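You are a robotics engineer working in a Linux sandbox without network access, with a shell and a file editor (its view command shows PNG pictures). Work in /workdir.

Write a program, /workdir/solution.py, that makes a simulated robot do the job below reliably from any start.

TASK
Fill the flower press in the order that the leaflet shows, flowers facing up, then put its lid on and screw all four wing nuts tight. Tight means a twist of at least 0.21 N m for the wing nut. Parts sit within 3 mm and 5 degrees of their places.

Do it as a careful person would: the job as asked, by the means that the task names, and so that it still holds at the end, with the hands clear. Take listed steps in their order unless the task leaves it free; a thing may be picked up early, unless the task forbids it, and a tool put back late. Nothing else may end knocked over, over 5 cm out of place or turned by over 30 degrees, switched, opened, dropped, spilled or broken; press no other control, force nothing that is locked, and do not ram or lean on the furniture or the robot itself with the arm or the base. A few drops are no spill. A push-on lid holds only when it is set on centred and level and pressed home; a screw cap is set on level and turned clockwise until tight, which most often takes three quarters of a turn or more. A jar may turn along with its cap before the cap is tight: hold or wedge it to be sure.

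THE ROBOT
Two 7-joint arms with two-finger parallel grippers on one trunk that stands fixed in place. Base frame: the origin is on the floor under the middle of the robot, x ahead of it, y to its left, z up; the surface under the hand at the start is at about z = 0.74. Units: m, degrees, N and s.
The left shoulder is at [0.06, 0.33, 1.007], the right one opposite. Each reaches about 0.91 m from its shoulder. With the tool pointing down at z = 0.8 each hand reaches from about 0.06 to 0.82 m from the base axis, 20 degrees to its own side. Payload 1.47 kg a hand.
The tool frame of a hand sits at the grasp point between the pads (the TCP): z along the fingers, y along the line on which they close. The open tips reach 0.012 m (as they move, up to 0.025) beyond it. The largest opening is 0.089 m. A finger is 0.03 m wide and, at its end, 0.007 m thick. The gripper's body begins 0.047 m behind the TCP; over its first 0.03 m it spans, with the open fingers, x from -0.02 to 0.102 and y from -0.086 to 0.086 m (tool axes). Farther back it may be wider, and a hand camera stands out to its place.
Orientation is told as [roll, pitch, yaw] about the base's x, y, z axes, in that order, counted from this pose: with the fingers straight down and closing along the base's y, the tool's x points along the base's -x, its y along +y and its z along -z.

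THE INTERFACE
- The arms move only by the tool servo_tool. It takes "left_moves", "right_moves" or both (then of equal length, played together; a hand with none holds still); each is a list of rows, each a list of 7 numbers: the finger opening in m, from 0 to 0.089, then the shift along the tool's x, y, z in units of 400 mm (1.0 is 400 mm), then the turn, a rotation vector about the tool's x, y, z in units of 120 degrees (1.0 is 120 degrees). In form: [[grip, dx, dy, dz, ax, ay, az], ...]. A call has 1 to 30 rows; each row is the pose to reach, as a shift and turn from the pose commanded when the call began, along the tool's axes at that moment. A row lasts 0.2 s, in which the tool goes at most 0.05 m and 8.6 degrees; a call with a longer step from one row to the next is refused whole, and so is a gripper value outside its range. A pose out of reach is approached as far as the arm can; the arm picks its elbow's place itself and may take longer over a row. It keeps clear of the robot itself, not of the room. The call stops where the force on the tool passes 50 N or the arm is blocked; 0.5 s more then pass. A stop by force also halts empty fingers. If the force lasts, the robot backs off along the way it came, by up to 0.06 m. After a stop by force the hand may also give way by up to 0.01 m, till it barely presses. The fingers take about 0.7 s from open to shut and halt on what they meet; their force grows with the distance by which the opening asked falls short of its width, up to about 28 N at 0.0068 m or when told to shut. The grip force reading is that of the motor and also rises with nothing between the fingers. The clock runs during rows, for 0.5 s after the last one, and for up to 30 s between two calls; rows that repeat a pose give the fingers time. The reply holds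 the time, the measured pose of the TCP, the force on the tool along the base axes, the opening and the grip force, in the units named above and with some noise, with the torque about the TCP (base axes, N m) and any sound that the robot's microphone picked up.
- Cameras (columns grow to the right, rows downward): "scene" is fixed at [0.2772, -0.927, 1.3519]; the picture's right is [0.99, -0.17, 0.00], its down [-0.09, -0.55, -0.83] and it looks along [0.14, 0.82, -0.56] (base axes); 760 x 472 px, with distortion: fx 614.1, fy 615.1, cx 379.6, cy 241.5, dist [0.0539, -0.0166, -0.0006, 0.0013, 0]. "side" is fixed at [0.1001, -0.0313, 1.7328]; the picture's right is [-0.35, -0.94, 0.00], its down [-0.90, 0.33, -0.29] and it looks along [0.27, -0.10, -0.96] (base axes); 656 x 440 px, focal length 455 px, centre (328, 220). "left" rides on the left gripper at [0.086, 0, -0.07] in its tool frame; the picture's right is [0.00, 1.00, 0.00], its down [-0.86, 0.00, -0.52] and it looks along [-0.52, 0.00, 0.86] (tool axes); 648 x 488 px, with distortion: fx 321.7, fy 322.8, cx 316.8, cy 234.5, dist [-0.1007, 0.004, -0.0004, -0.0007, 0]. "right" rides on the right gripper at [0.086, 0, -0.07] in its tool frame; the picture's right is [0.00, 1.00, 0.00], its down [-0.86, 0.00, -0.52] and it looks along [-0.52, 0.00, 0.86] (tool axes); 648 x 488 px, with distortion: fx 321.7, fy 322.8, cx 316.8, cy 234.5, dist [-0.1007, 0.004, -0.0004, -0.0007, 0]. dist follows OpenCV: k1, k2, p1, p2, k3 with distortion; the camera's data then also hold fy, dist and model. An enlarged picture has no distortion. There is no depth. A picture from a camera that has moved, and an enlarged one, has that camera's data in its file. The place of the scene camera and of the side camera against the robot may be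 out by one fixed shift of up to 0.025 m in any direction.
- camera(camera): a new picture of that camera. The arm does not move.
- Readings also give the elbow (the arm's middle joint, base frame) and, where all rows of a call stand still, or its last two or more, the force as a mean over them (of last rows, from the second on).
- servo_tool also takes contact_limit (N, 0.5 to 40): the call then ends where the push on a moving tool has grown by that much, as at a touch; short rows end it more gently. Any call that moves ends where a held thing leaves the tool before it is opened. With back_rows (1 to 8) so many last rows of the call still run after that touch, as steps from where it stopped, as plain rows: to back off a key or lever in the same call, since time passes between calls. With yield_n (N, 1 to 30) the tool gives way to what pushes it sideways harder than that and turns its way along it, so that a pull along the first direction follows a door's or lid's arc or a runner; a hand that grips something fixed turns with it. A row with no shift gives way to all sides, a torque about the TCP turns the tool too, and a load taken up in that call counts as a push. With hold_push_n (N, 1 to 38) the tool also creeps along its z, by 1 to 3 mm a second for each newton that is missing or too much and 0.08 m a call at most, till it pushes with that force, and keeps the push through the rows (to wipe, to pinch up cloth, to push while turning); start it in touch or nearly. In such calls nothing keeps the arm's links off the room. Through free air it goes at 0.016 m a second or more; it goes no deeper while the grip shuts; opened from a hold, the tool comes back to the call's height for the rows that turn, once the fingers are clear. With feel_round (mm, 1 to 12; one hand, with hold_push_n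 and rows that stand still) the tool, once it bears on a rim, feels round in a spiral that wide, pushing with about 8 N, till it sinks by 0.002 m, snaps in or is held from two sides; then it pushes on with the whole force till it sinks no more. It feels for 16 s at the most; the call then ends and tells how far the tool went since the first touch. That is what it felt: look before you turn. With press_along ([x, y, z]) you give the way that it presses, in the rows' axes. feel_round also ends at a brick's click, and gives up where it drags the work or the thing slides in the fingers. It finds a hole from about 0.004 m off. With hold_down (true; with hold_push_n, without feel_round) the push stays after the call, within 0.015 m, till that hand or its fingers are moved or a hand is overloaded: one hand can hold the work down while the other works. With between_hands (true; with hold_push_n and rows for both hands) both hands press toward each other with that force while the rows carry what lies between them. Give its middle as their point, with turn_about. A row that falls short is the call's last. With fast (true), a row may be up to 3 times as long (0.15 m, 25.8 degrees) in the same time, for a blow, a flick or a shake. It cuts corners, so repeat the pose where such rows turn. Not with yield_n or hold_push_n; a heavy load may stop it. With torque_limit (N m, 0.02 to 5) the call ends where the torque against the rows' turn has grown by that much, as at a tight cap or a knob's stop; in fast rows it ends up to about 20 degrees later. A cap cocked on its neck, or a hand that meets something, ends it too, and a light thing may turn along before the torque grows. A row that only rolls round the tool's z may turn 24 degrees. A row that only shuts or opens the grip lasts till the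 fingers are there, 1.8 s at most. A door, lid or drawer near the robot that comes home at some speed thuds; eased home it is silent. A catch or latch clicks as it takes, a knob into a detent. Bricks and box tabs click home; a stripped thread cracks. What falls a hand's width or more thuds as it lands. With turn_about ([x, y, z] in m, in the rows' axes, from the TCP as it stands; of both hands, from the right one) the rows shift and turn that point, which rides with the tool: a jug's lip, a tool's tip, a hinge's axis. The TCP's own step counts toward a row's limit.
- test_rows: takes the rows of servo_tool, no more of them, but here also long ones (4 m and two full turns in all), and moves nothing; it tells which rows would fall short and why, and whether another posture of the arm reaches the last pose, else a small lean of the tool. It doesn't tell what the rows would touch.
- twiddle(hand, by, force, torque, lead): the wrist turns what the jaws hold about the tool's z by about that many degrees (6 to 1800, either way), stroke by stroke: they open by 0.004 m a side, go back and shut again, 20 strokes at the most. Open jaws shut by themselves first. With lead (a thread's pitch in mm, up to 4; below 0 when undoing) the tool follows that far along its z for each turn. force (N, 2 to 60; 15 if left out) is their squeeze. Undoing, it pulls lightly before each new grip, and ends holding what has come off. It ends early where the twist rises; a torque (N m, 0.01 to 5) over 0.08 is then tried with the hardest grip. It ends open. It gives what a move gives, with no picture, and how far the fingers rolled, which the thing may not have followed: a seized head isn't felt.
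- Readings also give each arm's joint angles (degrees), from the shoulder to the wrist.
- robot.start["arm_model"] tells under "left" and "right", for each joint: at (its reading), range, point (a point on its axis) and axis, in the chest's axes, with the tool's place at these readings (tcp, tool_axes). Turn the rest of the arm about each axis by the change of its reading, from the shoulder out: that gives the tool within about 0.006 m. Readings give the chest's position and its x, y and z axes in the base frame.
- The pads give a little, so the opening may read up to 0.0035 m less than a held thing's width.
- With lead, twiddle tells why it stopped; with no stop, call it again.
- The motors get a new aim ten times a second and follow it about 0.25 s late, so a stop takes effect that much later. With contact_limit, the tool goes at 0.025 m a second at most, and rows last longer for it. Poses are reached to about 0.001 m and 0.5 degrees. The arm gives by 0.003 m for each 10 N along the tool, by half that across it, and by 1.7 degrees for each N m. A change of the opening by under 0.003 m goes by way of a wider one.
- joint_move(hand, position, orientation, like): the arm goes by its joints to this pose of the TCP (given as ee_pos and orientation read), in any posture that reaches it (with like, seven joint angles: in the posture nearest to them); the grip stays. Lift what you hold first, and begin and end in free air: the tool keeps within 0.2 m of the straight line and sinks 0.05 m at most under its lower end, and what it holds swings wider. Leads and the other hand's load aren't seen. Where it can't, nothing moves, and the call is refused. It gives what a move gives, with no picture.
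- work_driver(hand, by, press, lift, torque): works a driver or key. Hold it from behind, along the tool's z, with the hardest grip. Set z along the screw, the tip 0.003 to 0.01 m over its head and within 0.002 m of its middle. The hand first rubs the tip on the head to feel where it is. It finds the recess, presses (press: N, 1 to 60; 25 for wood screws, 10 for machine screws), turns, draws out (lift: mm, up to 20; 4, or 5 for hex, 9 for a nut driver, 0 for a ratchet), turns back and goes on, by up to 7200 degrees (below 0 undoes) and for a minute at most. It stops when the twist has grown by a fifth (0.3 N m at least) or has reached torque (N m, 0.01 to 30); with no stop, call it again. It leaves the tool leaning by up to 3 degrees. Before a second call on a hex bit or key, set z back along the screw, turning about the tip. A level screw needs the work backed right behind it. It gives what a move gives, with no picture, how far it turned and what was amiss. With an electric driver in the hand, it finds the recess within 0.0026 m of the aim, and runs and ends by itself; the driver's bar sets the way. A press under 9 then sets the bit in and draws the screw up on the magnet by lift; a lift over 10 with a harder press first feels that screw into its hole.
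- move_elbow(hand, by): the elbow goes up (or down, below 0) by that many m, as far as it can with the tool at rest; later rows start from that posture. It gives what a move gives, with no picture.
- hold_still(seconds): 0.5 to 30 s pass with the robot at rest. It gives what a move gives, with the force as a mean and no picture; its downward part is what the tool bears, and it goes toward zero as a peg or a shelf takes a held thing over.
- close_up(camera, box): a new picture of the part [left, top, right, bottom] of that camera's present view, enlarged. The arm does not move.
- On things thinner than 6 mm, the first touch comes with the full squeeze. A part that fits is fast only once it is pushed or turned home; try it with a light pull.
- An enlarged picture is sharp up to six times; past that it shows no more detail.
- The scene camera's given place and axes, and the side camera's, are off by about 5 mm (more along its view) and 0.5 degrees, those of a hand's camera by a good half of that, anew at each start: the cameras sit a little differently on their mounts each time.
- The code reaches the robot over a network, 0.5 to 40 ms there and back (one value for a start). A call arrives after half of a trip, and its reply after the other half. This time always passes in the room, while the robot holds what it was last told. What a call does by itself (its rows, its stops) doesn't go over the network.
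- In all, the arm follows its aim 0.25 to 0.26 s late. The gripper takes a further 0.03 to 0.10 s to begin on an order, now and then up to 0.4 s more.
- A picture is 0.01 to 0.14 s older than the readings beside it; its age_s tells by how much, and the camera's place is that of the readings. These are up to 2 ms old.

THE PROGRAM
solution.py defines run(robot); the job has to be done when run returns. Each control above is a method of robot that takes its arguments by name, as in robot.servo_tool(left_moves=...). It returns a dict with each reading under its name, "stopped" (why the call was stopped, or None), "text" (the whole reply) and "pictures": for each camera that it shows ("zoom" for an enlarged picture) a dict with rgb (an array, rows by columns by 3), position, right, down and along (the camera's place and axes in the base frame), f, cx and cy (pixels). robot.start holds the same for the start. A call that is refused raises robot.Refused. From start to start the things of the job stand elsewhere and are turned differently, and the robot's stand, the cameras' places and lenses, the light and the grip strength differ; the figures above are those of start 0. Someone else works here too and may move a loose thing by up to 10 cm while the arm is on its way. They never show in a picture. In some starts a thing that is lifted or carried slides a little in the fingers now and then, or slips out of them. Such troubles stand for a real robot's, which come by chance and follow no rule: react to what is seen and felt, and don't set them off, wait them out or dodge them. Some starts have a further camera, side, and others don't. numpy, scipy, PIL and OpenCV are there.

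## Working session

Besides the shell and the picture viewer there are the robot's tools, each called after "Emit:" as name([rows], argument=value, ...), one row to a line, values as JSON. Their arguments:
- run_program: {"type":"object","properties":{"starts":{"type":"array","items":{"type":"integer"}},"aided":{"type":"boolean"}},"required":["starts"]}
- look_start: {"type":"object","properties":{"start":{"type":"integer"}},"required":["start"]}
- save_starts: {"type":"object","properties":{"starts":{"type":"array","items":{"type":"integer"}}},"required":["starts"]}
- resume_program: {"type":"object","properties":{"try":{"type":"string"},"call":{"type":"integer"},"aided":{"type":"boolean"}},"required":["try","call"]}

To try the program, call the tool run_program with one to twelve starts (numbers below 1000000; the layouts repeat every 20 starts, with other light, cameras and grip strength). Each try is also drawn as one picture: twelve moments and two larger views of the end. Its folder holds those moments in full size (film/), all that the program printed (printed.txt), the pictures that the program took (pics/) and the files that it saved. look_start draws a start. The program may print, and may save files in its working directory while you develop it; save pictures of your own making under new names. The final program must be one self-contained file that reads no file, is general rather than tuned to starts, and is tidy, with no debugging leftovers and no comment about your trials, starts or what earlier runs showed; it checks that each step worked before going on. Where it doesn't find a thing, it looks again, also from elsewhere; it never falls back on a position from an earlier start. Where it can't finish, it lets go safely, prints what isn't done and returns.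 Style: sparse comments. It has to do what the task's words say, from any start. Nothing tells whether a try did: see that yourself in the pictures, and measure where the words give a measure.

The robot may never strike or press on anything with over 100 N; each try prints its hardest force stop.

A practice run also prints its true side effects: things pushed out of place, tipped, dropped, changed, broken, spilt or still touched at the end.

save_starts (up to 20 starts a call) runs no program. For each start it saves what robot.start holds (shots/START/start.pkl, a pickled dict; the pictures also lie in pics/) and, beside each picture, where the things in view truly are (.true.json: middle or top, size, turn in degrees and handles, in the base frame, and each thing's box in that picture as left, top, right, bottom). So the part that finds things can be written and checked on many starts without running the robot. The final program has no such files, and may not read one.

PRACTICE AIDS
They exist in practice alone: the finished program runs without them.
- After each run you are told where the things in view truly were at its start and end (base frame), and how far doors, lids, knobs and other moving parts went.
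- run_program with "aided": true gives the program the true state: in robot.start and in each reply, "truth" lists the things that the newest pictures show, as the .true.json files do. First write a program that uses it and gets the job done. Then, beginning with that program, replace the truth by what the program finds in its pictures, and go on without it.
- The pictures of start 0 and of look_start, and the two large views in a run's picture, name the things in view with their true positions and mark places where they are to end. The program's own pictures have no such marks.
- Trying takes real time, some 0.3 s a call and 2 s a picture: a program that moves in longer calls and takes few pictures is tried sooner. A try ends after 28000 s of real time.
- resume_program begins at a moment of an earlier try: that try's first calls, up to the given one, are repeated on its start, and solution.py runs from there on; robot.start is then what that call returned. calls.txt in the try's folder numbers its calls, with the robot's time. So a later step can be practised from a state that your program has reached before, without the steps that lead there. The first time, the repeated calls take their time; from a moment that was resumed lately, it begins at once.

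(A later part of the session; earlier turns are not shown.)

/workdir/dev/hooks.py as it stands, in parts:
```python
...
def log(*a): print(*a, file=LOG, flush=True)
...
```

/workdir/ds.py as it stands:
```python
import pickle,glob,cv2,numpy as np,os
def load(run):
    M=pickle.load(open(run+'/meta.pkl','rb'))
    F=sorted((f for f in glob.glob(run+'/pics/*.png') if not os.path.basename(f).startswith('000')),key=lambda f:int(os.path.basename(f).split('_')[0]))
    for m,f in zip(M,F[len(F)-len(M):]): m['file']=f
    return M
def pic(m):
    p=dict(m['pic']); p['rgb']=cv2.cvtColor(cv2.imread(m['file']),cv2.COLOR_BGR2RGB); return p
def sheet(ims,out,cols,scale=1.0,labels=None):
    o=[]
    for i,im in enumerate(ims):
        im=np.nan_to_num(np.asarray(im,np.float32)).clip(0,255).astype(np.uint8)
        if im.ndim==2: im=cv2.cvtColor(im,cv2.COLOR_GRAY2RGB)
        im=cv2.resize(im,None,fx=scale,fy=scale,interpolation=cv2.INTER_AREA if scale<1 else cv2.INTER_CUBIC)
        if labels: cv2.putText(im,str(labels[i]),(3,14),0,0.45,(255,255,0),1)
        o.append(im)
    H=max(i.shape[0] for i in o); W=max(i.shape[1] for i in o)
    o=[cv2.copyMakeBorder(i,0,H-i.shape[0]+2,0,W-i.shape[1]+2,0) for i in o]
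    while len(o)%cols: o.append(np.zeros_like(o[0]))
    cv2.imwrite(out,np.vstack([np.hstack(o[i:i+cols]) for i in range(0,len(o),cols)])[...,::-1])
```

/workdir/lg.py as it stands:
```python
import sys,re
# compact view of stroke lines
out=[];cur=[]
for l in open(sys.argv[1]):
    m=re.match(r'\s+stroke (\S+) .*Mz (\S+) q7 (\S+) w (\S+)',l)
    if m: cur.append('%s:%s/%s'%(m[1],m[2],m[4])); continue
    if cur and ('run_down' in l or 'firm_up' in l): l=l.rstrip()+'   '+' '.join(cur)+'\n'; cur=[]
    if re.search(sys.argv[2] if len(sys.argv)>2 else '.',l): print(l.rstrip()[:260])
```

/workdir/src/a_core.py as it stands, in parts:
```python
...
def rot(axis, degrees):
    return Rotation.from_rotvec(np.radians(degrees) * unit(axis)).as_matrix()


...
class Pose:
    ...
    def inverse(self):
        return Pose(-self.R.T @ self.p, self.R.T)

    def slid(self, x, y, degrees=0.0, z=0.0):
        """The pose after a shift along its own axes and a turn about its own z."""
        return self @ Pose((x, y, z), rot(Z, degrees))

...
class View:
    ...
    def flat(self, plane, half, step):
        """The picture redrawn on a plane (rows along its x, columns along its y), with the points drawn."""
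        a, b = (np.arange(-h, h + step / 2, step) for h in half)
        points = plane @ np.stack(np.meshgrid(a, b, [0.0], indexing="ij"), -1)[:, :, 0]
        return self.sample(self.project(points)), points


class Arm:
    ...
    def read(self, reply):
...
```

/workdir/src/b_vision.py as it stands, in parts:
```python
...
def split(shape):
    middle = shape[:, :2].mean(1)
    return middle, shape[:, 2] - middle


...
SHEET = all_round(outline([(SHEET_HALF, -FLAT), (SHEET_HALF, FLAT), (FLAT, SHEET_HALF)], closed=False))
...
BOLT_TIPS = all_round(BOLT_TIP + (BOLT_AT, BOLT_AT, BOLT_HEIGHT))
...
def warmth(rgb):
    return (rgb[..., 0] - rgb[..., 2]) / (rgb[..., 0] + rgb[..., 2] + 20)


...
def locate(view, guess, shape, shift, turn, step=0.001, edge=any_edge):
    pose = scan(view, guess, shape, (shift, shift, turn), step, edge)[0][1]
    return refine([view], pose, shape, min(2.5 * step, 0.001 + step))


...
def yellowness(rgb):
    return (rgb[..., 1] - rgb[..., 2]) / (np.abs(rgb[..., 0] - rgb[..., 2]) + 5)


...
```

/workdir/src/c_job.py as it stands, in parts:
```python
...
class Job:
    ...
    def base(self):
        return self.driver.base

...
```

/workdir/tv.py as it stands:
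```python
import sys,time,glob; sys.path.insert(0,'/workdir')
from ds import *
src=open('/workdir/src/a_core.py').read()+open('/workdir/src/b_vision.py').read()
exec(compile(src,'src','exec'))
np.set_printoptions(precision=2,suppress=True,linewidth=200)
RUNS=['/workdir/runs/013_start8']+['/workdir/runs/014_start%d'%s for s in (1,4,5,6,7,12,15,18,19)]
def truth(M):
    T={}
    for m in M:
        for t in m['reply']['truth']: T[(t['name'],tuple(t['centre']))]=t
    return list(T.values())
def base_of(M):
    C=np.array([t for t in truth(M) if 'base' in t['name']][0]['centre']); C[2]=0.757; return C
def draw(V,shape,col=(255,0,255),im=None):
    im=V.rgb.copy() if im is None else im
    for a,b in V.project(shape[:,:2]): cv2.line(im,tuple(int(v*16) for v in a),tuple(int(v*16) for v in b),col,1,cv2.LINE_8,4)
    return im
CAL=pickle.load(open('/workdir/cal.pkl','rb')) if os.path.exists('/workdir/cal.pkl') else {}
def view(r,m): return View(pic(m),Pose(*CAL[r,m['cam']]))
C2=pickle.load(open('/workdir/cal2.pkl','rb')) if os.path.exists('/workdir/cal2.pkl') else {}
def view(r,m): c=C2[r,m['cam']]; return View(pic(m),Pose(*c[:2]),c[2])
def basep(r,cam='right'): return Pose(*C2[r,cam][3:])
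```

```bash
cd /workdir; sed -n '408,416p' runs/031_start201/log.txt | cut -c1-150;  grep "see_nut\|survey\|spots\|fit_nut" runs/031_start201/log.txt | tail -32 | cut -c1-120 | grep -v TROUBLE; sed -n 715,722p runs/031_start201/calls.txt
```

```text
  #732 t1533 overhead (right) -> view
 #732 t1533 see_bolts () -> None
        stroke 168 [ 573.6 -146.1  818.3] F [2.3 1.5 0.4] Mz -0.02 q7 101.7 w 8.0
        stroke 32 [ 570.  -143.9  815. ] F [ 1.  -0.9  0.7] Mz 0.02 q7 -35.1 w 8.4
 #740 t1551 run_down ((-1 -1) 1640) -> None
        stroke 142 [686.1 -33.1 815.8] F [-4.9 -2.2 -0.9] Mz -0.02 q7 107.0 w 8.4
        stroke 58 [689.  -28.6 816.8] F [-0.2  2.1 -0.8] Mz 0.05 q7 -8.2 w 7.4
 #748 t1568 run_down ((1 1) 1640) -> None
   #750 t1570 overhead (right) -> view
    #599 t1264 fit_nut () -> (P(519.4,-255.7,732.4|106.1,-70.7,-0.7) 0.4122)
    #602 t1271 fit_nut () -> (P(511.1,-263.4,748.2|-4.3,-20.3,89.3) 0.36)
   #617 t1299 survey (0.02) -> None
   spots [[576, -54], [626, -96], [627, -32], [514, -286], [664, -269], [661, -249]]
    #623 t1308 fit_nut () -> (P(573.3,-52.9,786.8|106.8,98.4,56.2) 0.4009)
    #625 t1312 fit_nut () -> (P(580.8,-50.7,748.2|28.7,-35.6,-88.5) 0.3668)
    #631 t1321 fit_nut () -> (P(622.3,-62.6,799.3|111.6,88.9,81.6) 0.4608)
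    #633 t1326 fit_nut () -> (P(623.5,-115.2,749.2|-17.7,44.9,105.7) 0.33)
    #640 t1337 fit_nut () -> (P(623.0,-45.4,816.9|114.2,30.7,48.1) 0.4159)
    #643 t1343 fit_nut () -> (P(631.7,-51.1,796.8|-105.1,113.3,84.8) 0.4565)
    #651 t1358 fit_nut () -> (P(513.8,-263.4,742.0|-19.9,-28.2,86.3) 0.4061)
    #653 t1363 fit_nut () -> (P(512.4,-278.2,746.6|-36.6,2.1,93.5) 0.3879)
    #661 t1378 fit_nut () -> (P(667.4,-261.4,743.7|7.5,9.9,87.3) 0.3246)
    #669 t1392 fit_nut () -> (P(660.0,-239.7,752.1|113.7,65.5,0.6) 0.4537)
    #672 t1399 fit_nut () -> (P(659.5,-240.1,751.5|113.3,71.5,-0.5) 0.3853)
   #691 t1429 survey (0.1) -> None
   spots [[660, -251], [513, -282], [512, -258], [627, -123], [627, -79], [626, -36]]
    #697 t1438 fit_nut () -> (P(655.7,-239.0,745.8|80.6,-56.9,148.5) 0.3461)
    #703 t1449 fit_nut () -> (P(513.7,-274.6,743.3|-31.0,-14.6,92.6) 0.3851)
    #709 t1461 fit_nut () -> (P(510.0,-265.4,768.2|103.6,97.5,44.1) 0.3645)
    #715 t1472 fit_nut () -> (P(621.2,-135.9,760.9|25.8,128.9,45.2) 0.2851)
715 1471.8 s close_up
716 1476.3 s servo_tool
717 1476.3 s close_up
718 1479.2 s servo_tool
719 1481.2 s hold_still
720 1482.3 s servo_tool
721 1487.8 s servo_tool
722 1493.6 s servo_tool
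```

```bash
cd /workdir; grep -c " overhead (" runs/031_start2*/log.txt | tr '\n' ' '; grep " overhead (" runs/031_start201/log.txt | grep -n "#717"; python3 - <<'E'
from tv import *
b=Pose((.6,0,.7),rot(Z,.3))
for k in range(40):
    n=b.slid(.0001,0,.05); b=b@(b.inverse()@n)
    if k>27: print(k+1,'%.1e'%abs(np.linalg.det(b.R)-1),end='; ')
E
cat > tu2.py <<'E'
from tv import *
ims=[]
for s,ns in ((201,(462,)),(203,None),(206,None),(208,None),(209,None),(211,None)):
    r='/workdir/runs/031_start%d'%s; M=[m for m in load(r) if m['tag']=='overhead']
    m=[m for m in M if m['n'] in ns][0] if ns else M[-2]
    v=view(r,m); f,_=v.flat(basep(r).slid(0,0,z=.03),(.075,.075),.0004); f=np.nan_to_num(f)+1
    ims+=[f,(1-f[...,2]/f[...,1])*300,(yellowness(f)-.3)*500,(f[...,0]/f[...,1]-1)*300]
sheet(ims,'v/a.png',8,0.52)
E
python3 tu2.py
```

```text
runs/031_start200/log.txt:18 runs/031_start201/log.txt:37 runs/031_start202/log.txt:17 runs/031_start203/log.txt:20 runs/031_start204/log.txt:18 runs/031_start205/log.txt:17 runs/031_start206/log.txt:19 runs/031_start207/log.txt:20 runs/031_start208/log.txt:35 runs/031_start209/log.txt:18 runs/031_start210/log.txt:17 runs/031_start211/log.txt:17 33:   #717 t1476 overhead (right) -> view
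29 6.0e-03; 30 1.8e-02; 31 5.6e-02; 32 1.8e-01; 33 6.3e-01; 34 3.3e+00; 35 8.0e+01; 36 5.3e+05; 37 1.5e+17; 38 3.5e+51; 39 9.7e+173; 40 inf; 
numpy/linalg/_linalg.py:2431: RuntimeWarning: overflow encountered in det
  r = _umath_linalg.det(a, signature=signature)
```

View /workdir/v/a.png

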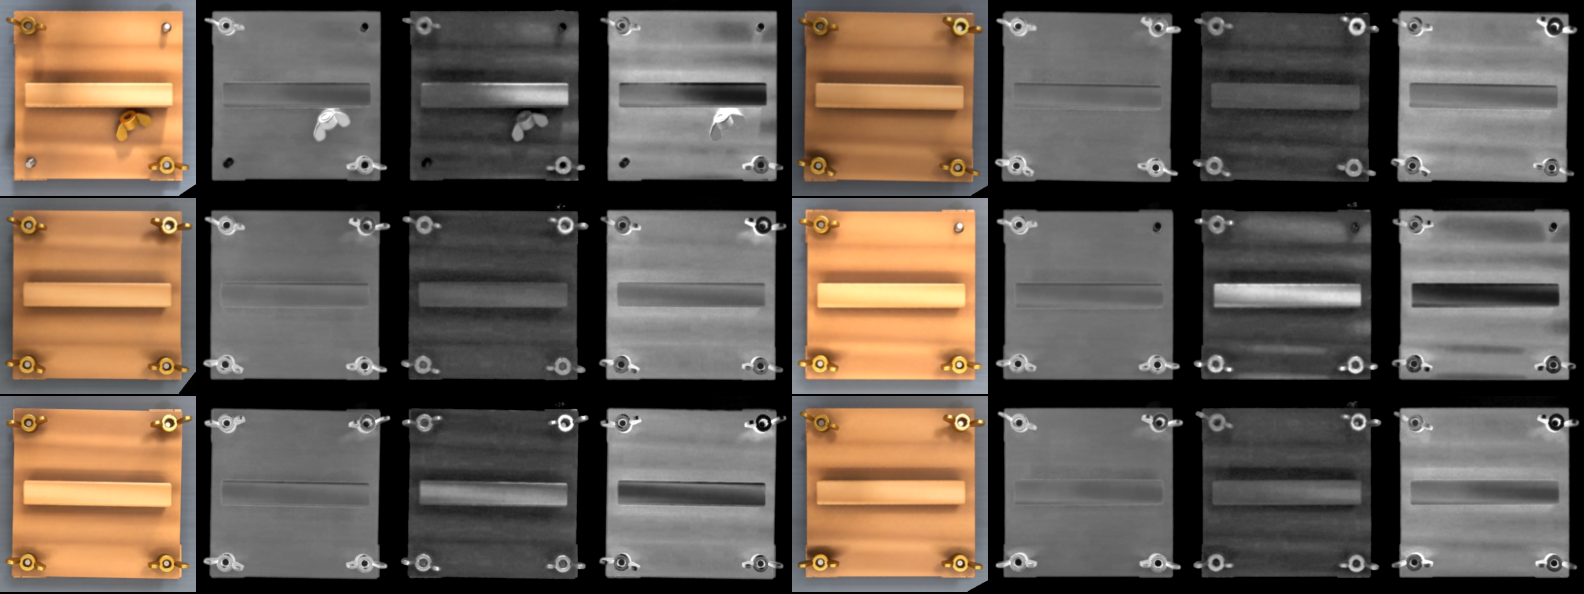

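```bash
cd /workdir; python3 lg.py runs/031_start203/log.txt | sed -n '1,/ add_lid (/p' | awk '/add_sheet \(card 1\)/{f=1} f' | grep -v "fly \|TRUTH" | cut -c1-200
```

```text
#224 t490 add_sheet (card 1) -> None
  #226 t496 see_sheets (right (marigold) 1) -> (P(464.4,-423.1,808.4|0.2,-90.0,0.2))
   #226 t496 sheet_grip (right P(464.4,-423.1,808.4|0.2,-90.0,0.2)) -> P(464.7,-493.5,817.4|-84.9,-85.3,-57.3)
  #231 t507 pluck_sheet (right P(464.4,-423.1,808.4|0.2,-90.0,0.2)) -> P(17.7,0.0,68.5|88.8,17.5,-17.5)
  #234 t514 carry_sheet (right P(17.7,0.0,68.5|88.8,17.5,-17.5)) -> None
   #237 t520 see_in_hand (right P(17.7,0.0,68.5|88.8,17.5,-17.5)) -> P(17.3,-0.0,66.9|88.7,17.9,-17.9)
   #245 t532 lay_sheet (right P(17.3,-0.0,66.9|88.7,17.9,-17.9)) -> True
  #245 t532 put_in (right P(17.7,0.0,68.5|88.8,17.5,-17.5) (P(0.0,0.0,0.0|0.0,0.0,0.0))) -> right
   #249 t540 overhead (left) -> view
TROUBLE in see_top the marigold does not lie face up in the press q [ 48  36  -3  80   8  45 -16] [-27 -18  -1 119   0  79 -58]
TROUBLE in place_sheet the marigold does not lie face up in the press q [ 48  36  -3  80   8  45 -16] [-27 -18  -1 119   0  79 -58]
 #249 t540 let_go () -> None
  #258 t560 see_sheets (right (marigold) 1) -> ()
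     settle 2 [-0.2  0.1 -1. ] [-21  37   3 104  52  73 -45] F [-0.8 -0.8 -0.7]
   #282 t621 scoop_sheet (P(-3.1,-3.1,23.6|-5.3,4.9,-2.2) (P(0.0,0.0,0.0|0.0,0.0,0.0))) -> (right P(0.0,0.0,72.2|90.0,-0.0,0.0))
  #282 t621 retrieve_sheet ((P(0.0,0.0,0.0|0.0,0.0,0.0))) -> (right P(0.0,0.0,72.2|90.0,-0.0,0.0))
   #285 t627 see_in_hand (right P(0.0,0.0,72.2|90.0,-0.0,0.0)) -> P(1.5,-0.0,74.1|90.0,-0.1,0.1)
   #293 t640 lay_sheet (right P(1.5,-0.0,74.1|90.0,-0.1,0.1)) -> True
  #293 t640 put_in (right P(0.0,0.0,72.2|90.0,-0.0,0.0) (P(0.0,0.0,0.0|0.0,0.0,0.0))) -> right
   #297 t647 overhead (left) -> view
  #297 t647 see_top (left) -> None
 #297 t647 place_sheet (1) -> None
#297 t647 add_sheet (marigold 1) -> None
  #302 t661 overhead (right) -> view
 #302 t661 lid_is_on () -> False
TROUBLE in take_lid the right hand does not hold what it should q [-26 -18  -2 119   0  79 -58] [ 19  38   8  95  -6  48 121]
TROUBLE in add_lid the right hand does not hold what it should q [-26 -18  -2 119   0  79 -58] [ 19  38   8  95  -6  48 121]
#311 t677 let_go () -> None
  #313 t681 overhead (right) -> view
 #313 t681 lid_is_on () -> False
  #325 t702 find_lid () -> P(-79.0,147.5,-0.6|-0.1,-0.0,-179.9)
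 #333 t722 take_lid () -> (right P(-1.7,-0.0,27.9|127.2,-127.2,-0.1) P(579.3,-234.0,781.4|0.0,0.0,-0.5))
  #335 t728 follow_slide () -> (P(-1.3,0.0,27.9|127.2,-127.2,-0.1) 0.75)
     settle 3 [-0.5 -0.1  0. ] [ 13  21  -3 114   2  45  99] F [-0.2  0.4 -2.1]
  #339 t736 stopped in row 12 (right hand): the force on the tool change
 #339 t736 lower_lid (right P(-1.7,-0.0,27.9|127.2,-127.2,-0.1) P(579.3,-234.0,781.4|0.0,0.0,-0.5)) -> None
  #343 t744 overhead (right) -> view
 #343 t744 lid_is_on () -> True
#343 t744 add_lid () -> None
```

View /workdir/runs/031_start203/film.png

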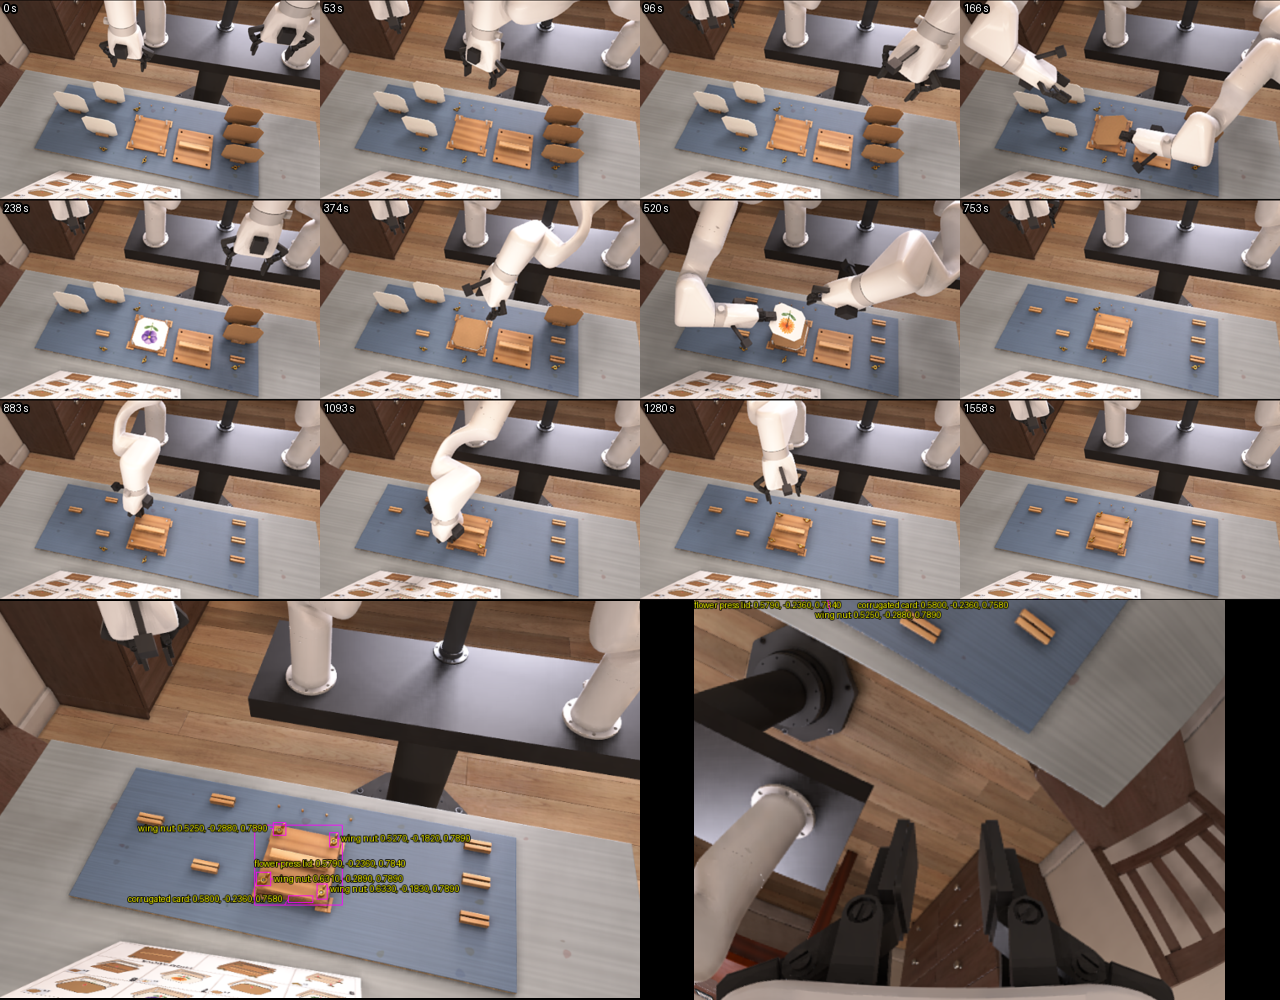

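```bash
cd /workdir; cat > tu3.py <<'E'
from tv import *
import re
for s in sys.argv[1:]:
    r=glob.glob('/workdir/runs/*_start'+s)[-1]; M=load(r); L=open(r+'/log.txt').read()
    out=[]; h=0
    tops={int(n) for n in re.findall(r'#(\d+) t\d+ see_top',L)}
    first_lid=int(re.findall(r'#(\d+) t\d+ lid_is_on',L)[0])
    for m in M:
        if m['tag']=='overhead' and m['n']<=first_lid:
            v=view(r,m); base,a=locate(v,basep(r,m['cam']),BOLT_TIPS,0.008,2.5,0.0005)
            k=len([t for t in tops if t<m['n']]); z=np.cumsum([3,2,3,2,3,2,0])[k]/1000
            sh,ag=locate(v,base@Pose(z*Z),SHEET,0.006,10,0.0005); o=base.inverse()@sh
            out.append('%d[%d]:%.1f,%.1f,%.1f'%(m['n'],k,*(o.p[:2]*1000),o.yaw))
    print(s,' '.join(out))
E
python3 tu3.py 203 200 202 209 210 211; grep -n "TROUBLE\|drag" runs/031_start203/log.txt | cut -c1-170 | head -8
```

```text
203 84[0]:0.1,-1.1,-1.2 107[1]:0.1,1.8,-2.1 173[2]:-0.8,0.7,-0.1 199[3]:0.5,0.4,-3.6 224[4]:-0.1,-1.5,-0.2 249[5]:-1.1,-7.4,-0.9 297[5]:-0.1,0.6,-0.8 302[6]:-0.1,0.7,-0.8
200 87[0]:0.0,-1.5,0.2 112[1]:-0.4,1.3,0.2 136[2]:-0.1,-1.5,-0.3 160[3]:0.3,1.8,0.6 185[4]:-0.5,-1.4,-0.7 209[5]:-1.7,0.2,-0.8 214[6]:-1.8,0.3,-0.8
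202 92[0]:-0.7,-0.8,0.2 116[1]:-0.9,0.8,-0.8 145[2]:1.2,-0.3,0.2 171[3]:-1.0,0.2,-1.5 201[4]:-0.4,-0.4,0.6 229[5]:-1.8,0.3,-0.5 234[6]:-1.8,0.3,-0.5
209 88[0]:-0.4,-1.6,-0.2 133[1]:-0.4,-2.0,-0.5 164[2]:-0.1,-1.7,-0.3 190[3]:0.5,1.7,-0.2 224[4]:-0.2,-1.9,-0.3 252[5]:0.5,1.1,-1.3 257[6]:0.3,0.9,-1.3
210 84[0]:-0.6,-1.3,-0.1 108[1]:-1.7,0.1,-1.5 134[2]:1.1,-0.8,-0.6 158[3]:-1.6,-0.1,-1.8 184[4]:-0.1,-1.8,-0.1 211[5]:-1.0,0.7,-0.1 216[6]:-1.1,0.6,-0.2
211 84[0]:-1.4,-0.8,-0.2 110[1]:-0.5,1.5,0.0 135[2]:-0.1,-1.9,-0.3 160[3]:-0.3,-0.1,-0.9 187[4]:-0.3,-2.2,-0.3 212[5]:-0.9,1.0,-0.5 217[6]:-0.6,0.7,-0.5
52:TROUBLE in carry_sheet the left arm did not get through: stopped in row 13 (left hand): the held thing left the tool; the commanded pose is now the measured one q [ -3
53:TROUBLE in place_sheet the left arm did not get through: stopped in row 13 (left hand): the held thing left the tool; the commanded pose is now the measured one q [ -3
109:TROUBLE in see_top the marigold does not lie face up in the press q [ 48  36  -3  80   8  45 -16] [-27 -18  -1 119   0  79 -58]
110:TROUBLE in place_sheet the marigold does not lie face up in the press q [ 48  36  -3  80   8  45 -16] [-27 -18  -1 119   0  79 -58]
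129:TROUBLE in take_lid the right hand does not hold what it should q [-26 -18  -2 119   0  79 -58] [ 19  38   8  95  -6  48 121]
130:TROUBLE in add_lid the right hand does not hold what it should q [-26 -18  -2 119   0  79 -58] [ 19  38   8  95  -6  48 121]
252:TROUBLE in start_nut the right arm did not get through: stopped in row 9 (right hand): the held thing left the tool; the commanded pose is now the measured one q [-26
253:TROUBLE in seat_nut the right arm did not get through: stopped in row 9 (right hand): the held thing left the tool; the commanded pose is now the measured one q [-26 
```

```bash
cd /workdir; cat > tu4.py <<'E'
import re,sys,glob,numpy as np,pickle
for r in sys.argv[1:]:
    M=pickle.load(open('runs/'+r+'/meta.pkl','rb')); print(r)
    L=open('runs/'+r+'/log.txt').read(); n0=[int(n) for n in re.findall(r'#(\d+) t\d+ add_sheet',L)]
    if len(n0)<6: continue
    for m in M:
        if m['n']>=n0[-1] and m['tag']=='overhead':
            T=m['reply'].get('truth',[]); S=sorted([t for t in T if ('card' in t['name'] or 'blot' in t['name'])],key=lambda t:t['centre'][2]); b=[t for t in T if 'base' in t['name'] or 'lid' in t['name']]
            print('  t%4d'%m['reply']['time'],' '.join('%6.1f'%((t['yaw']+45)%90-45) for t in S),'|',' '.join('%s %.1f'%(t['name'][-3:],(t['yaw']+45)%90-45) for t in b))
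E
python3 tu4.py 028_start142 028_start143 028_start146 028_start151 028_start155
```

```text
028_start142
  t 435   -1.0   -1.0   -1.0    0.0   -1.0    0.0 | lid 0.0 ase 0.0
  t 447   -1.0   -1.0   -1.0    0.0   -1.0    0.0 | lid 0.0 ase 0.0
  t 474   -1.0   -1.0   -1.0    0.0   -1.0    0.0 | lid 0.0 ase 0.0
  t 476   -1.0   -1.0   -1.0    0.0   -1.0    0.0 | lid 0.0 ase 0.0
  t 538   -1.0   -1.0   -1.0    0.0   -1.0   -1.0 | lid 0.0 ase 0.0
  t 591   -1.0   -1.0   -1.0    0.0   -1.0   -1.0 | lid 0.0 ase 0.0
  t 634   -1.0   -1.0   -1.0    0.0   -1.0   -1.0 | lid 0.0 ase 0.0
  t 687   -2.0   -1.0   -1.0   -1.0   -2.0   -1.0 | lid -1.0 ase -1.0
  t 729   -2.0   -2.0   -2.0   -1.0   -2.0   -2.0 | lid -1.0 ase 0.0
  t 784   -2.0   -2.0   -2.0   -1.0   -2.0   -2.0 | lid -1.0 ase -1.0
  t 808   -2.0   -2.0   -2.0   -1.0   -2.0   -2.0 | lid -1.0 ase -1.0
  t 874   -2.0   -2.0   -2.0   -2.0   -2.0   -2.0 | lid -1.0 ase 0.0
  t 928   -2.0   -2.0   -2.0   -2.0   -2.0   -2.0 | lid -1.0 ase 0.0
028_start143
  t 446    0.0    0.0   -2.0   -3.0    0.0    0.0 | lid 0.0 ase 0.0
  t 457    0.0    0.0   -2.0   -3.0    0.0    0.0 | lid 0.0 ase 0.0
  t 485    0.0   -1.0   -2.0   -3.0    0.0    0.0 | lid 0.0 ase 0.0
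  t 487    0.0   -1.0   -2.0   -3.0    0.0    0.0 | lid 0.0 ase 0.0
  t 545    1.0    0.0   -2.0   -3.0    1.0    0.0 | lid 0.0 ase 0.0
  t 599    0.0    0.0   -2.0   -3.0    0.0    0.0 | lid 0.0 ase 0.0
  t 676    0.0    0.0   -2.0   -3.0    0.0    0.0 | lid 0.0 ase 0.0
  t 732    0.0   -1.0   -2.0   -3.0    0.0    0.0 | lid 0.0 ase 0.0
  t 772    0.0    0.0   -2.0   -3.0    0.0    0.0 | lid 0.0 ase 0.0
  t 828    0.0   -1.0   -2.0   -3.0    0.0    0.0 | lid 0.0 ase 0.0
  t 893   -1.0   -1.0   -3.0   -4.0   -1.0   -1.0 | lid 0.0 ase 0.0
  t 949   -1.0   -2.0   -4.0   -4.0   -1.0   -1.0 | lid -1.0 ase -1.0
028_start146
  t 812    0.0    0.0    0.0   -1.0    0.0    1.0 | lid 20.0 ase 0.0
  t 828    0.0    0.0    0.0   -1.0    0.0    1.0 | lid 20.0 ase 0.0
  t 859    0.0    0.0    0.0   -1.0    0.0    1.0 | lid 0.0 ase 0.0
  t 861    0.0    0.0    0.0   -1.0    0.0    1.0 | lid 0.0 ase 0.0
  t 936    0.0    0.0    0.0   -1.0    0.0    1.0 | lid 0.0 ase 0.0
  t 991    0.0    0.0    0.0   -1.0    0.0    1.0 | lid 0.0 ase 0.0
  t1034    0.0    0.0    0.0   -1.0    0.0    1.0 | lid 0.0 ase 0.0
  t1091    0.0    0.0    0.0    0.0    1.0    1.0 | lid 0.0 ase 0.0
  t1126    0.0    0.0    0.0    0.0    1.0    1.0 | lid 0.0 ase 0.0
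  t1154    0.0    0.0    0.0    0.0    1.0    1.0 | lid 0.0 ase 0.0
  t1249    1.0    1.0    1.0    0.0    1.0    2.0 | lid 0.0 ase 0.0
  t1302    1.0    1.0    1.0    0.0    1.0    2.0 | lid 0.0 ase 0.0
  t1345    1.0    1.0    1.0    0.0    1.0    1.0 | lid 0.0 ase 0.0
  t1401    1.0    1.0    1.0    0.0    1.0    2.0 | lid 0.0 ase 0.0
028_start151
  t 483   -1.0   -1.0    0.0   -1.0   -1.0   -1.0 | lid 0.0 ase 0.0
  t 496   -1.0   -1.0    0.0   -1.0   -1.0   -1.0 | lid 0.0 ase 0.0
  t 533   -1.0   -1.0    0.0   -1.0   -1.0   -1.0 | lid 0.0 ase 0.0
  t 535   -1.0   -1.0    0.0   -1.0   -1.0   -1.0 | lid 0.0 ase 0.0
  t 598   -1.0   -1.0   -1.0   -1.0   -2.0   -1.0 | lid 0.0 ase 0.0
  t 654   -2.0   -2.0   -1.0   -1.0   -2.0   -2.0 | lid 0.0 ase 0.0
  t 701   -2.0   -2.0   -1.0   -1.0   -2.0   -2.0 | lid 0.0 ase 0.0
  t 759   -2.0   -2.0   -2.0   -1.0   -2.0   -2.0 | lid 0.0 ase -1.0
  t 811   -2.0   -2.0   -1.0   -1.0   -2.0   -2.0 | lid 0.0 ase 0.0
  t 873   -2.0   -2.0   -1.0   -1.0   -2.0   -2.0 | lid 0.0 ase -1.0
  t 929   -3.0   -3.0   -2.0   -2.0   -3.0   -3.0 | lid -1.0 ase -1.0
  t 989   -3.0   -3.0   -2.0   -2.0   -3.0   -3.0 | lid -1.0 ase -1.0
028_start155
  t 527   -1.0    0.0    0.0    0.0    0.0    0.0 | lid 0.0 ase 0.0
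  t 540   -1.0    0.0    0.0    0.0    0.0    0.0 | lid 0.0 ase 0.0
  t 571   -1.0    1.0    0.0    0.0    0.0    0.0 | lid 0.0 ase 0.0
  t 573   -1.0    1.0    0.0    0.0    0.0    0.0 | lid 0.0 ase 0.0
  t 632   -1.0    0.0    0.0    0.0    0.0    0.0 | lid 0.0 ase 0.0
  t 685   -1.0    0.0    0.0    0.0    0.0    0.0 | lid 0.0 ase 0.0
  t 723   -1.0    0.0   -1.0   -1.0   -1.0   -1.0 | lid 0.0 ase 0.0
  t 777   -2.0   -1.0   -1.0   -1.0   -1.0   -1.0 | lid -1.0 ase -1.0
  t 825   -2.0    0.0   -1.0   -1.0   -1.0   -1.0 | lid -1.0 ase 0.0
  t 878   -2.0   -1.0   -1.0   -1.0   -2.0   -1.0 | lid -1.0 ase -1.0
  t 960   -2.0   -1.0   -1.0   -1.0   -2.0   -1.0 | lid -1.0 ase 0.0
  t1017   -1.0    0.0   -1.0   -1.0   -1.0   -1.0 | lid 0.0 ase 0.0
```

```bash
cd /workdir; python3 tu3.py 201 204 205 206 207 208; for s in 203 206 209; do grep -B7 -A22 "TROUBLE in start_nut" runs/031_start$s/log.txt | grep "pick_nut (\|held thing left the tool;$\|see_nut (\|spots\|TROUBLE in start_nut" | cut -c1-260 | sed 's/the right arm did not get through: stopped in//; s/the held thing left the tool; the commanded pose is now the measured one//'; done
```

```text
201 92[0]:-0.2,-1.1,-0.6 119[1]:-0.0,1.8,0.2 145[2]:-0.3,-1.8,0.4 174[3]:-0.9,0.8,-0.9 205[4]:-0.8,-1.8,-0.5 230[5]:-0.1,-0.1,-1.0 235[6]:0.1,-0.4,-0.9
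204 82[0]:-0.1,-1.4,-0.6 106[1]:-0.1,1.5,0.6 130[2]:-0.6,-1.2,-1.1 154[3]:-0.9,0.9,0.7 178[4]:0.0,-2.1,-1.2 202[5]:-0.2,0.8,0.9 207[6]:-0.1,0.8,0.8
205 82[0]:-1.4,-0.6,0.5 106[1]:-0.7,1.0,-2.2 130[2]:-0.9,0.6,-0.3 154[3]:-0.6,1.2,-1.0 178[4]:-0.1,-0.9,0.5 202[5]:-0.2,1.0,-0.0 206[6]:-0.3,0.9,-0.0
206 84[0]:-0.3,-1.6,0.3 108[1]:-0.5,1.1,-1.0 133[2]:-2.0,-0.2,-0.2 177[3]:0.7,-1.3,-0.4 224[4]:0.2,2.3,0.0 251[5]:-0.1,1.5,0.4 255[6]:-0.3,1.4,0.4
207 83[0]:-1.3,-0.5,0.2 107[1]:-1.1,0.8,-0.7 131[2]:-0.5,-1.6,-0.1 155[3]:1.1,-0.5,-0.4 179[4]:-0.4,-1.4,0.0 203[5]:-0.7,-0.7,-0.5 207[6]:-0.7,-0.8,-0.5
208 82[0]:-0.1,-1.6,0.2 107[1]:-0.2,1.5,-0.5 131[2]:-0.2,-1.1,0.5 155[3]:-1.2,0.7,-1.1 179[4]:0.0,-1.7,0.6 203[5]:-1.7,0.4,0.3 207[6]:-1.7,0.3,0.3
   #493 t1111 see_nut (right [ 0.4815 -0.3104  0.7544]) -> P(483.0,-312.1,748.4|0.0,0.0,124.2)
   #502 t1128 pick_nut (right P(483.0,-312.1,782.4|151.2,-97.7,0.0) 0.011 P(483.0,-312.1,748.4|0.0,0.0,124.2)) -> P(0.5,-0.0,33.8|0.0,-179.6,0.0)
TROUBLE in start_nut  row 9 (right hand):  q [-26 -18  -2 119   0  80 -58] [ 41   4 -35 134   4  43  16]
   spots [[482, -302]]
   #522 t1158 see_nut (right [ 0.4825 -0.3022  0.7544]) -> P(484.5,-303.5,748.4|0.0,0.0,129.4)
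   #532 t1175 pick_nut (right P(482.9,-303.6,783.3|-160.9,76.0,-5.4) 0.011 P(484.5,-303.5,748.4|0.0,0.0,129.4)) -> P(-0.1,0.0,34.9|-0.0,177.6,0.0)
   #540 t1188 see_nut (right [ 0.4669 -0.3329  0.7564]) -> P(466.0,-332.7,748.4|0.0,0.0,128.2)
   #549 t1204 pick_nut (right P(466.0,-332.7,782.4|161.9,-78.6,0.0) 0.011 P(466.0,-332.7,748.4|0.0,0.0,128.2)) -> P(-0.3,-0.0,33.9|-0.0,-179.7,0.0)
   #326 t707 see_nut (right [ 0.6233 -0.1595  0.7541]) -> P(624.1,-160.0,748.1|0.0,0.0,102.5)
   #333 t720 pick_nut (right P(624.1,-160.0,782.1|140.3,-112.7,0.0) 0.011 P(624.1,-160.0,748.1|0.0,0.0,102.5)) -> P(-0.1,0.0,33.5|-0.0,-180.0,0.0)
TROUBLE in start_nut  row 9 (right hand):  q [-24 -18  -3 119  -1  79 -57] [16 28  2 98 -1 54 48]
   #343 t735 see_nut (right [0.6011 0.0735 0.7539]) -> P(600.6,73.7,748.1|0.0,0.0,10.6)
   #352 t752 pick_nut (right P(600.6,73.7,782.1|16.6,-179.2,-0.0) 0.011 P(600.6,73.7,748.1|0.0,0.0,10.6)) -> P(0.1,-0.0,34.1|-0.0,179.8,0.0)
TROUBLE in start_nut  row 4 (right hand):  q [-24 -18  -3 119  -1  79 -57] [  19   46   24   72  -19   65 -141]
   #363 t769 see_nut (right [ 0.3615 -0.4066  0.7541]) -> P(359.2,-407.3,741.0|-11.3,0.8,163.6)
   #370 t782 pick_nut (right P(354.7,-406.3,774.7|177.3,-25.0,12.3) 0.011 P(359.2,-407.3,741.0|-11.3,0.8,163.6)) -> P(0.1,0.0,34.6|-0.0,179.6,0.0)
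   #461 t1009 see_nut (right [0.3192 0.1322 0.7533]) -> P(320.9,132.3,748.0|0.0,0.0,146.6)
   #471 t1026 pick_nut (right P(320.9,132.3,782.0|172.4,-51.7,0.0) 0.011 P(320.9,132.3,748.0|0.0,0.0,146.6)) -> P(-0.1,0.0,34.3|-0.0,-179.6,-0.0)
TROUBLE in start_nut  row 15 (right hand):  q [-26 -18  -2 119   0  79 -58] [ 23  13  31 124  -9  45  -5]
   spots [[336, 82]]
   #495 t1071 see_nut (right [0.3363 0.0819 0.754 ]) -> P(337.2,83.1,748.0|0.0,0.0,29.6)
   #504 t1087 pick_nut (right P(337.2,83.1,782.0|46.0,-174.0,-0.0) 0.011 P(337.2,83.1,748.0|0.0,0.0,29.6)) -> P(-0.1,0.0,34.2|0.0,180.0,0.0)
```

```bash
cd /workdir; cat dev/drop3.py; cat ed.py; python3 - <<'E'
import glob,re,numpy as np
from scipy.spatial.transform import Rotation as R
o=[]
for f in sorted(glob.glob('runs/0[23]*/log.txt')):
    for l in open(f):
        m=re.search(r' see_nut \(.*-> P\((.*)\|(.*)\)',l)
        if m:
            M=R.from_rotvec([float(v) for v in m[2].split(',')],degrees=True).as_matrix()
            t=np.degrees(np.arccos(M[2,2]))
            if t>15: o.append((round(t),round(abs(np.degrees(np.arcsin(M[2,0]))))))
print(sorted(o))
E
```

```text
# own practice: sheets laid off on purpose, own lid drop, own nut drops
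OFF = [Pose()]
_tp0 = Job.tilted_place
def tilted_place(job, arm):
    h, t = _tp0(job, arm); T = arm.base @ OFF[0] @ arm.base.inverse(); return T @ h, T @ t
Job.tilted_place = tilted_place
_drag0 = Job.drag
def drag(job, a, b): stack(); return _drag0(job, a, b)
Job.drag = drag
LID = []
_ll0 = Job.lower_lid
def lower_lid(job, arm, held, place):
    if not LID: return _ll0(job, arm, held, place)
    f = LID.pop(); rec = []; above = (place + 0.035 * Z) @ held.inverse()
    arm.play = lambda steps, **k: rec.extend(steps) or True
    arm.travel(above, above.p[2] + 0.01, step=0.005); del arm.play
    rec = rec[:max(1, int(f * len(rec)))]
    arm.play(rec); log('DROP lid f %.2f' % f, fmt(arm.aim @ held)); arm.grip(0.04); arm.move(arm.aim + 0.03 * Z); arm.grip(0)
    raise Trouble('own drop')
Job.lower_lid = lower_lid
_tl0 = Job.take_lid
def take_lid(job):
    r = _tl0(job); log('   LID truth', tline(lambda t: 'lid' in t['name'], job.base.p)); return r
Job.take_lid = take_lid
MODE = ['']
_mg0, _dg0 = Job.moving_grips, Job.driver_grips
def moving_grips(job, arm, nut):
    for g in _mg0(job, arm, nut):
        if MODE[0] == 'rub' or (MODE[0] == 'hub' and tilt(nut) > 45 and g[1] != 0.015): continue
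        yield g
Job.moving_grips = moving_grips
_np0 = Job.nut_plan
def nut_plan(job, nut, seer):
    if MODE[0] == 'rub' or (MODE[0] == 'hub' and tilt(nut) > 45): job.driver_grips = lambda n: iter(()) if n is nut else _dg0(job, n)
    log('   MODE', MODE[0], 'tilt %.0f' % tilt(nut))
    try: return _np0(job, nut, seer)
    finally: MODE[0] = ''; job.__dict__.pop('driver_grips', None)
Job.nut_plan = nut_plan
def MAIN(robot):
    job = Job(robot); rng = np.random.default_rng(int(abs(sum(robot.start['left_ee_pos']) * 1e4)))
    job.find_press()
    for arm in job.driver, job.other(job.driver): job.gauge(arm)
    order = job.read_order(); job.take_stock(order)
    pick = rng.choice(6, 2, replace=False)
    for k in range(6):
        OFF[0] = Pose()
        if k in pick: OFF[0] = Pose(R=rot(Z, rng.choice([-6, 6]))) if k == pick[0] else Pose((rng.choice([-.003, .003]), 0, 0))
        log('OFF', fmt(OFF[0])); job.add_sheet(order[k], order[k:].count(order[k]))
    LID[:] = [rng.uniform(0.1, 1)]
    job.retry(job.add_lid, tries=6)
    for corner, mode in zip(CORNERS, ('hub', 'rub', 'hub')):
        job.see_bolts(); held, origin = job.retry(job.take_nut); arm = job.driver
        spot = job.base @ vec(rng.uniform(-0.11, 0.02), rng.choice([-1, 1]) * rng.uniform(0.09, 0.13), 0.035)
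        R = rot(Z, heading(spot - arm.shoulder) + rng.uniform(-40, 40)) @ rot(Y, -45) @ down(90)
        try: arm.travel(Pose(spot - R @ held.p, R), 0.88); arm.grip(0.03); arm.move(arm.aim + 0.08 * Z)
        except Trouble: job.let_go()
        log('DROP nut', fmt(spot)); MODE[0] = mode; job.spots = []
        _sv = Job.survey
        def survey(back):
            _sv(job, back); job.spots.sort(key=lambda s: np.linalg.norm(s - spot))
        job.survey = survey
        job.retry(job.seat_nut, corner, tries=10); del job.survey
def sub(path, old, new):
    s=open(path).read(); assert s.count(old)==1,(path,old,s.count(old)); open(path,'w').write(s.replace(old,new))
def cut(path, a, b, new):
    s=open(path).read(); i=s.index(a); j=s.index(b,i) if b else len(s); open(path,'w').write(s[:i]+new+s[j:])
A,B,C='/workdir/src/a_core.py','/workdir/src/b_vision.py','/workdir/src/c_job.py'
[(34, 14), (48, 44), (87, 1), (90, 0), (90, 0), (90, 22), (91, 0), (91, 0), (91, 0), (91, 0), (91, 0), (91, 0), (91, 21), (92, 0), (92, 0), (92, 0), (94, 2), (94, 3), (97, 5), (97, 6), (98, 6), (104, 20), (112, 67), (119, 0), (120, 0), (120, 1), (120, 1), (120, 1), (120, 1), (120, 2), (120, 2), (120, 3), (120, 3), (120, 7), (121, 0), (121, 1), (121, 1), (121, 1), (121, 1), (121, 1), (121, 1), (121, 1), (121, 1), (121, 2), (121, 2), (121, 2), (122, 0), (122, 0), (122, 0), (122, 1), (122, 1), (122, 1), (122, 1), (122, 1), (122, 1), (122, 2), (122, 2), (122, 2), (122, 2), (122, 2), (123, 1), (123, 1), (123, 5), (124, 2), (124, 7), (124, 11), (130, 24)]<stdin>:9: RuntimeWarning: invalid value encountered in arccos
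```

```bash
cd /workdir; cat > tu5.py <<'E'
from tv import *
def golden(rgb): return np.clip((0.56 - rgb[..., 2] / (rgb[..., 1] + 1)) / 0.08, 0, 1)
ims=[]
for s,k in ((201,4),(201,7),(208,4),(208,2),(206,1),(209,0)):
    r='/workdir/runs/031_start%d'%s; M=[m for m in load(r) if m['tag']=='survey']; m=M[k]
    v=view(r,m); b=basep(r,m['cam']); f,_=v.flat(b.slid(-.025,(.28,0,-.28)[k%3],z=-.003),(.172,.18),.001); f=np.nan_to_num(f,nan=128)
    warm = np.clip((warmth(f) - 0.1) / 0.2, 0, 1); glint = (yellowness(f) > 0.72) & (warmth(f) > 0.08)
    ims+=[f,255*golden(f),255*np.maximum(warm * np.clip((yellowness(f) - 0.46) / 0.08, 0, 1), glint)]
sheet(ims,'v/a.png',6,0.75)
E
python3 tu5.py
```

```text
(no output)
```

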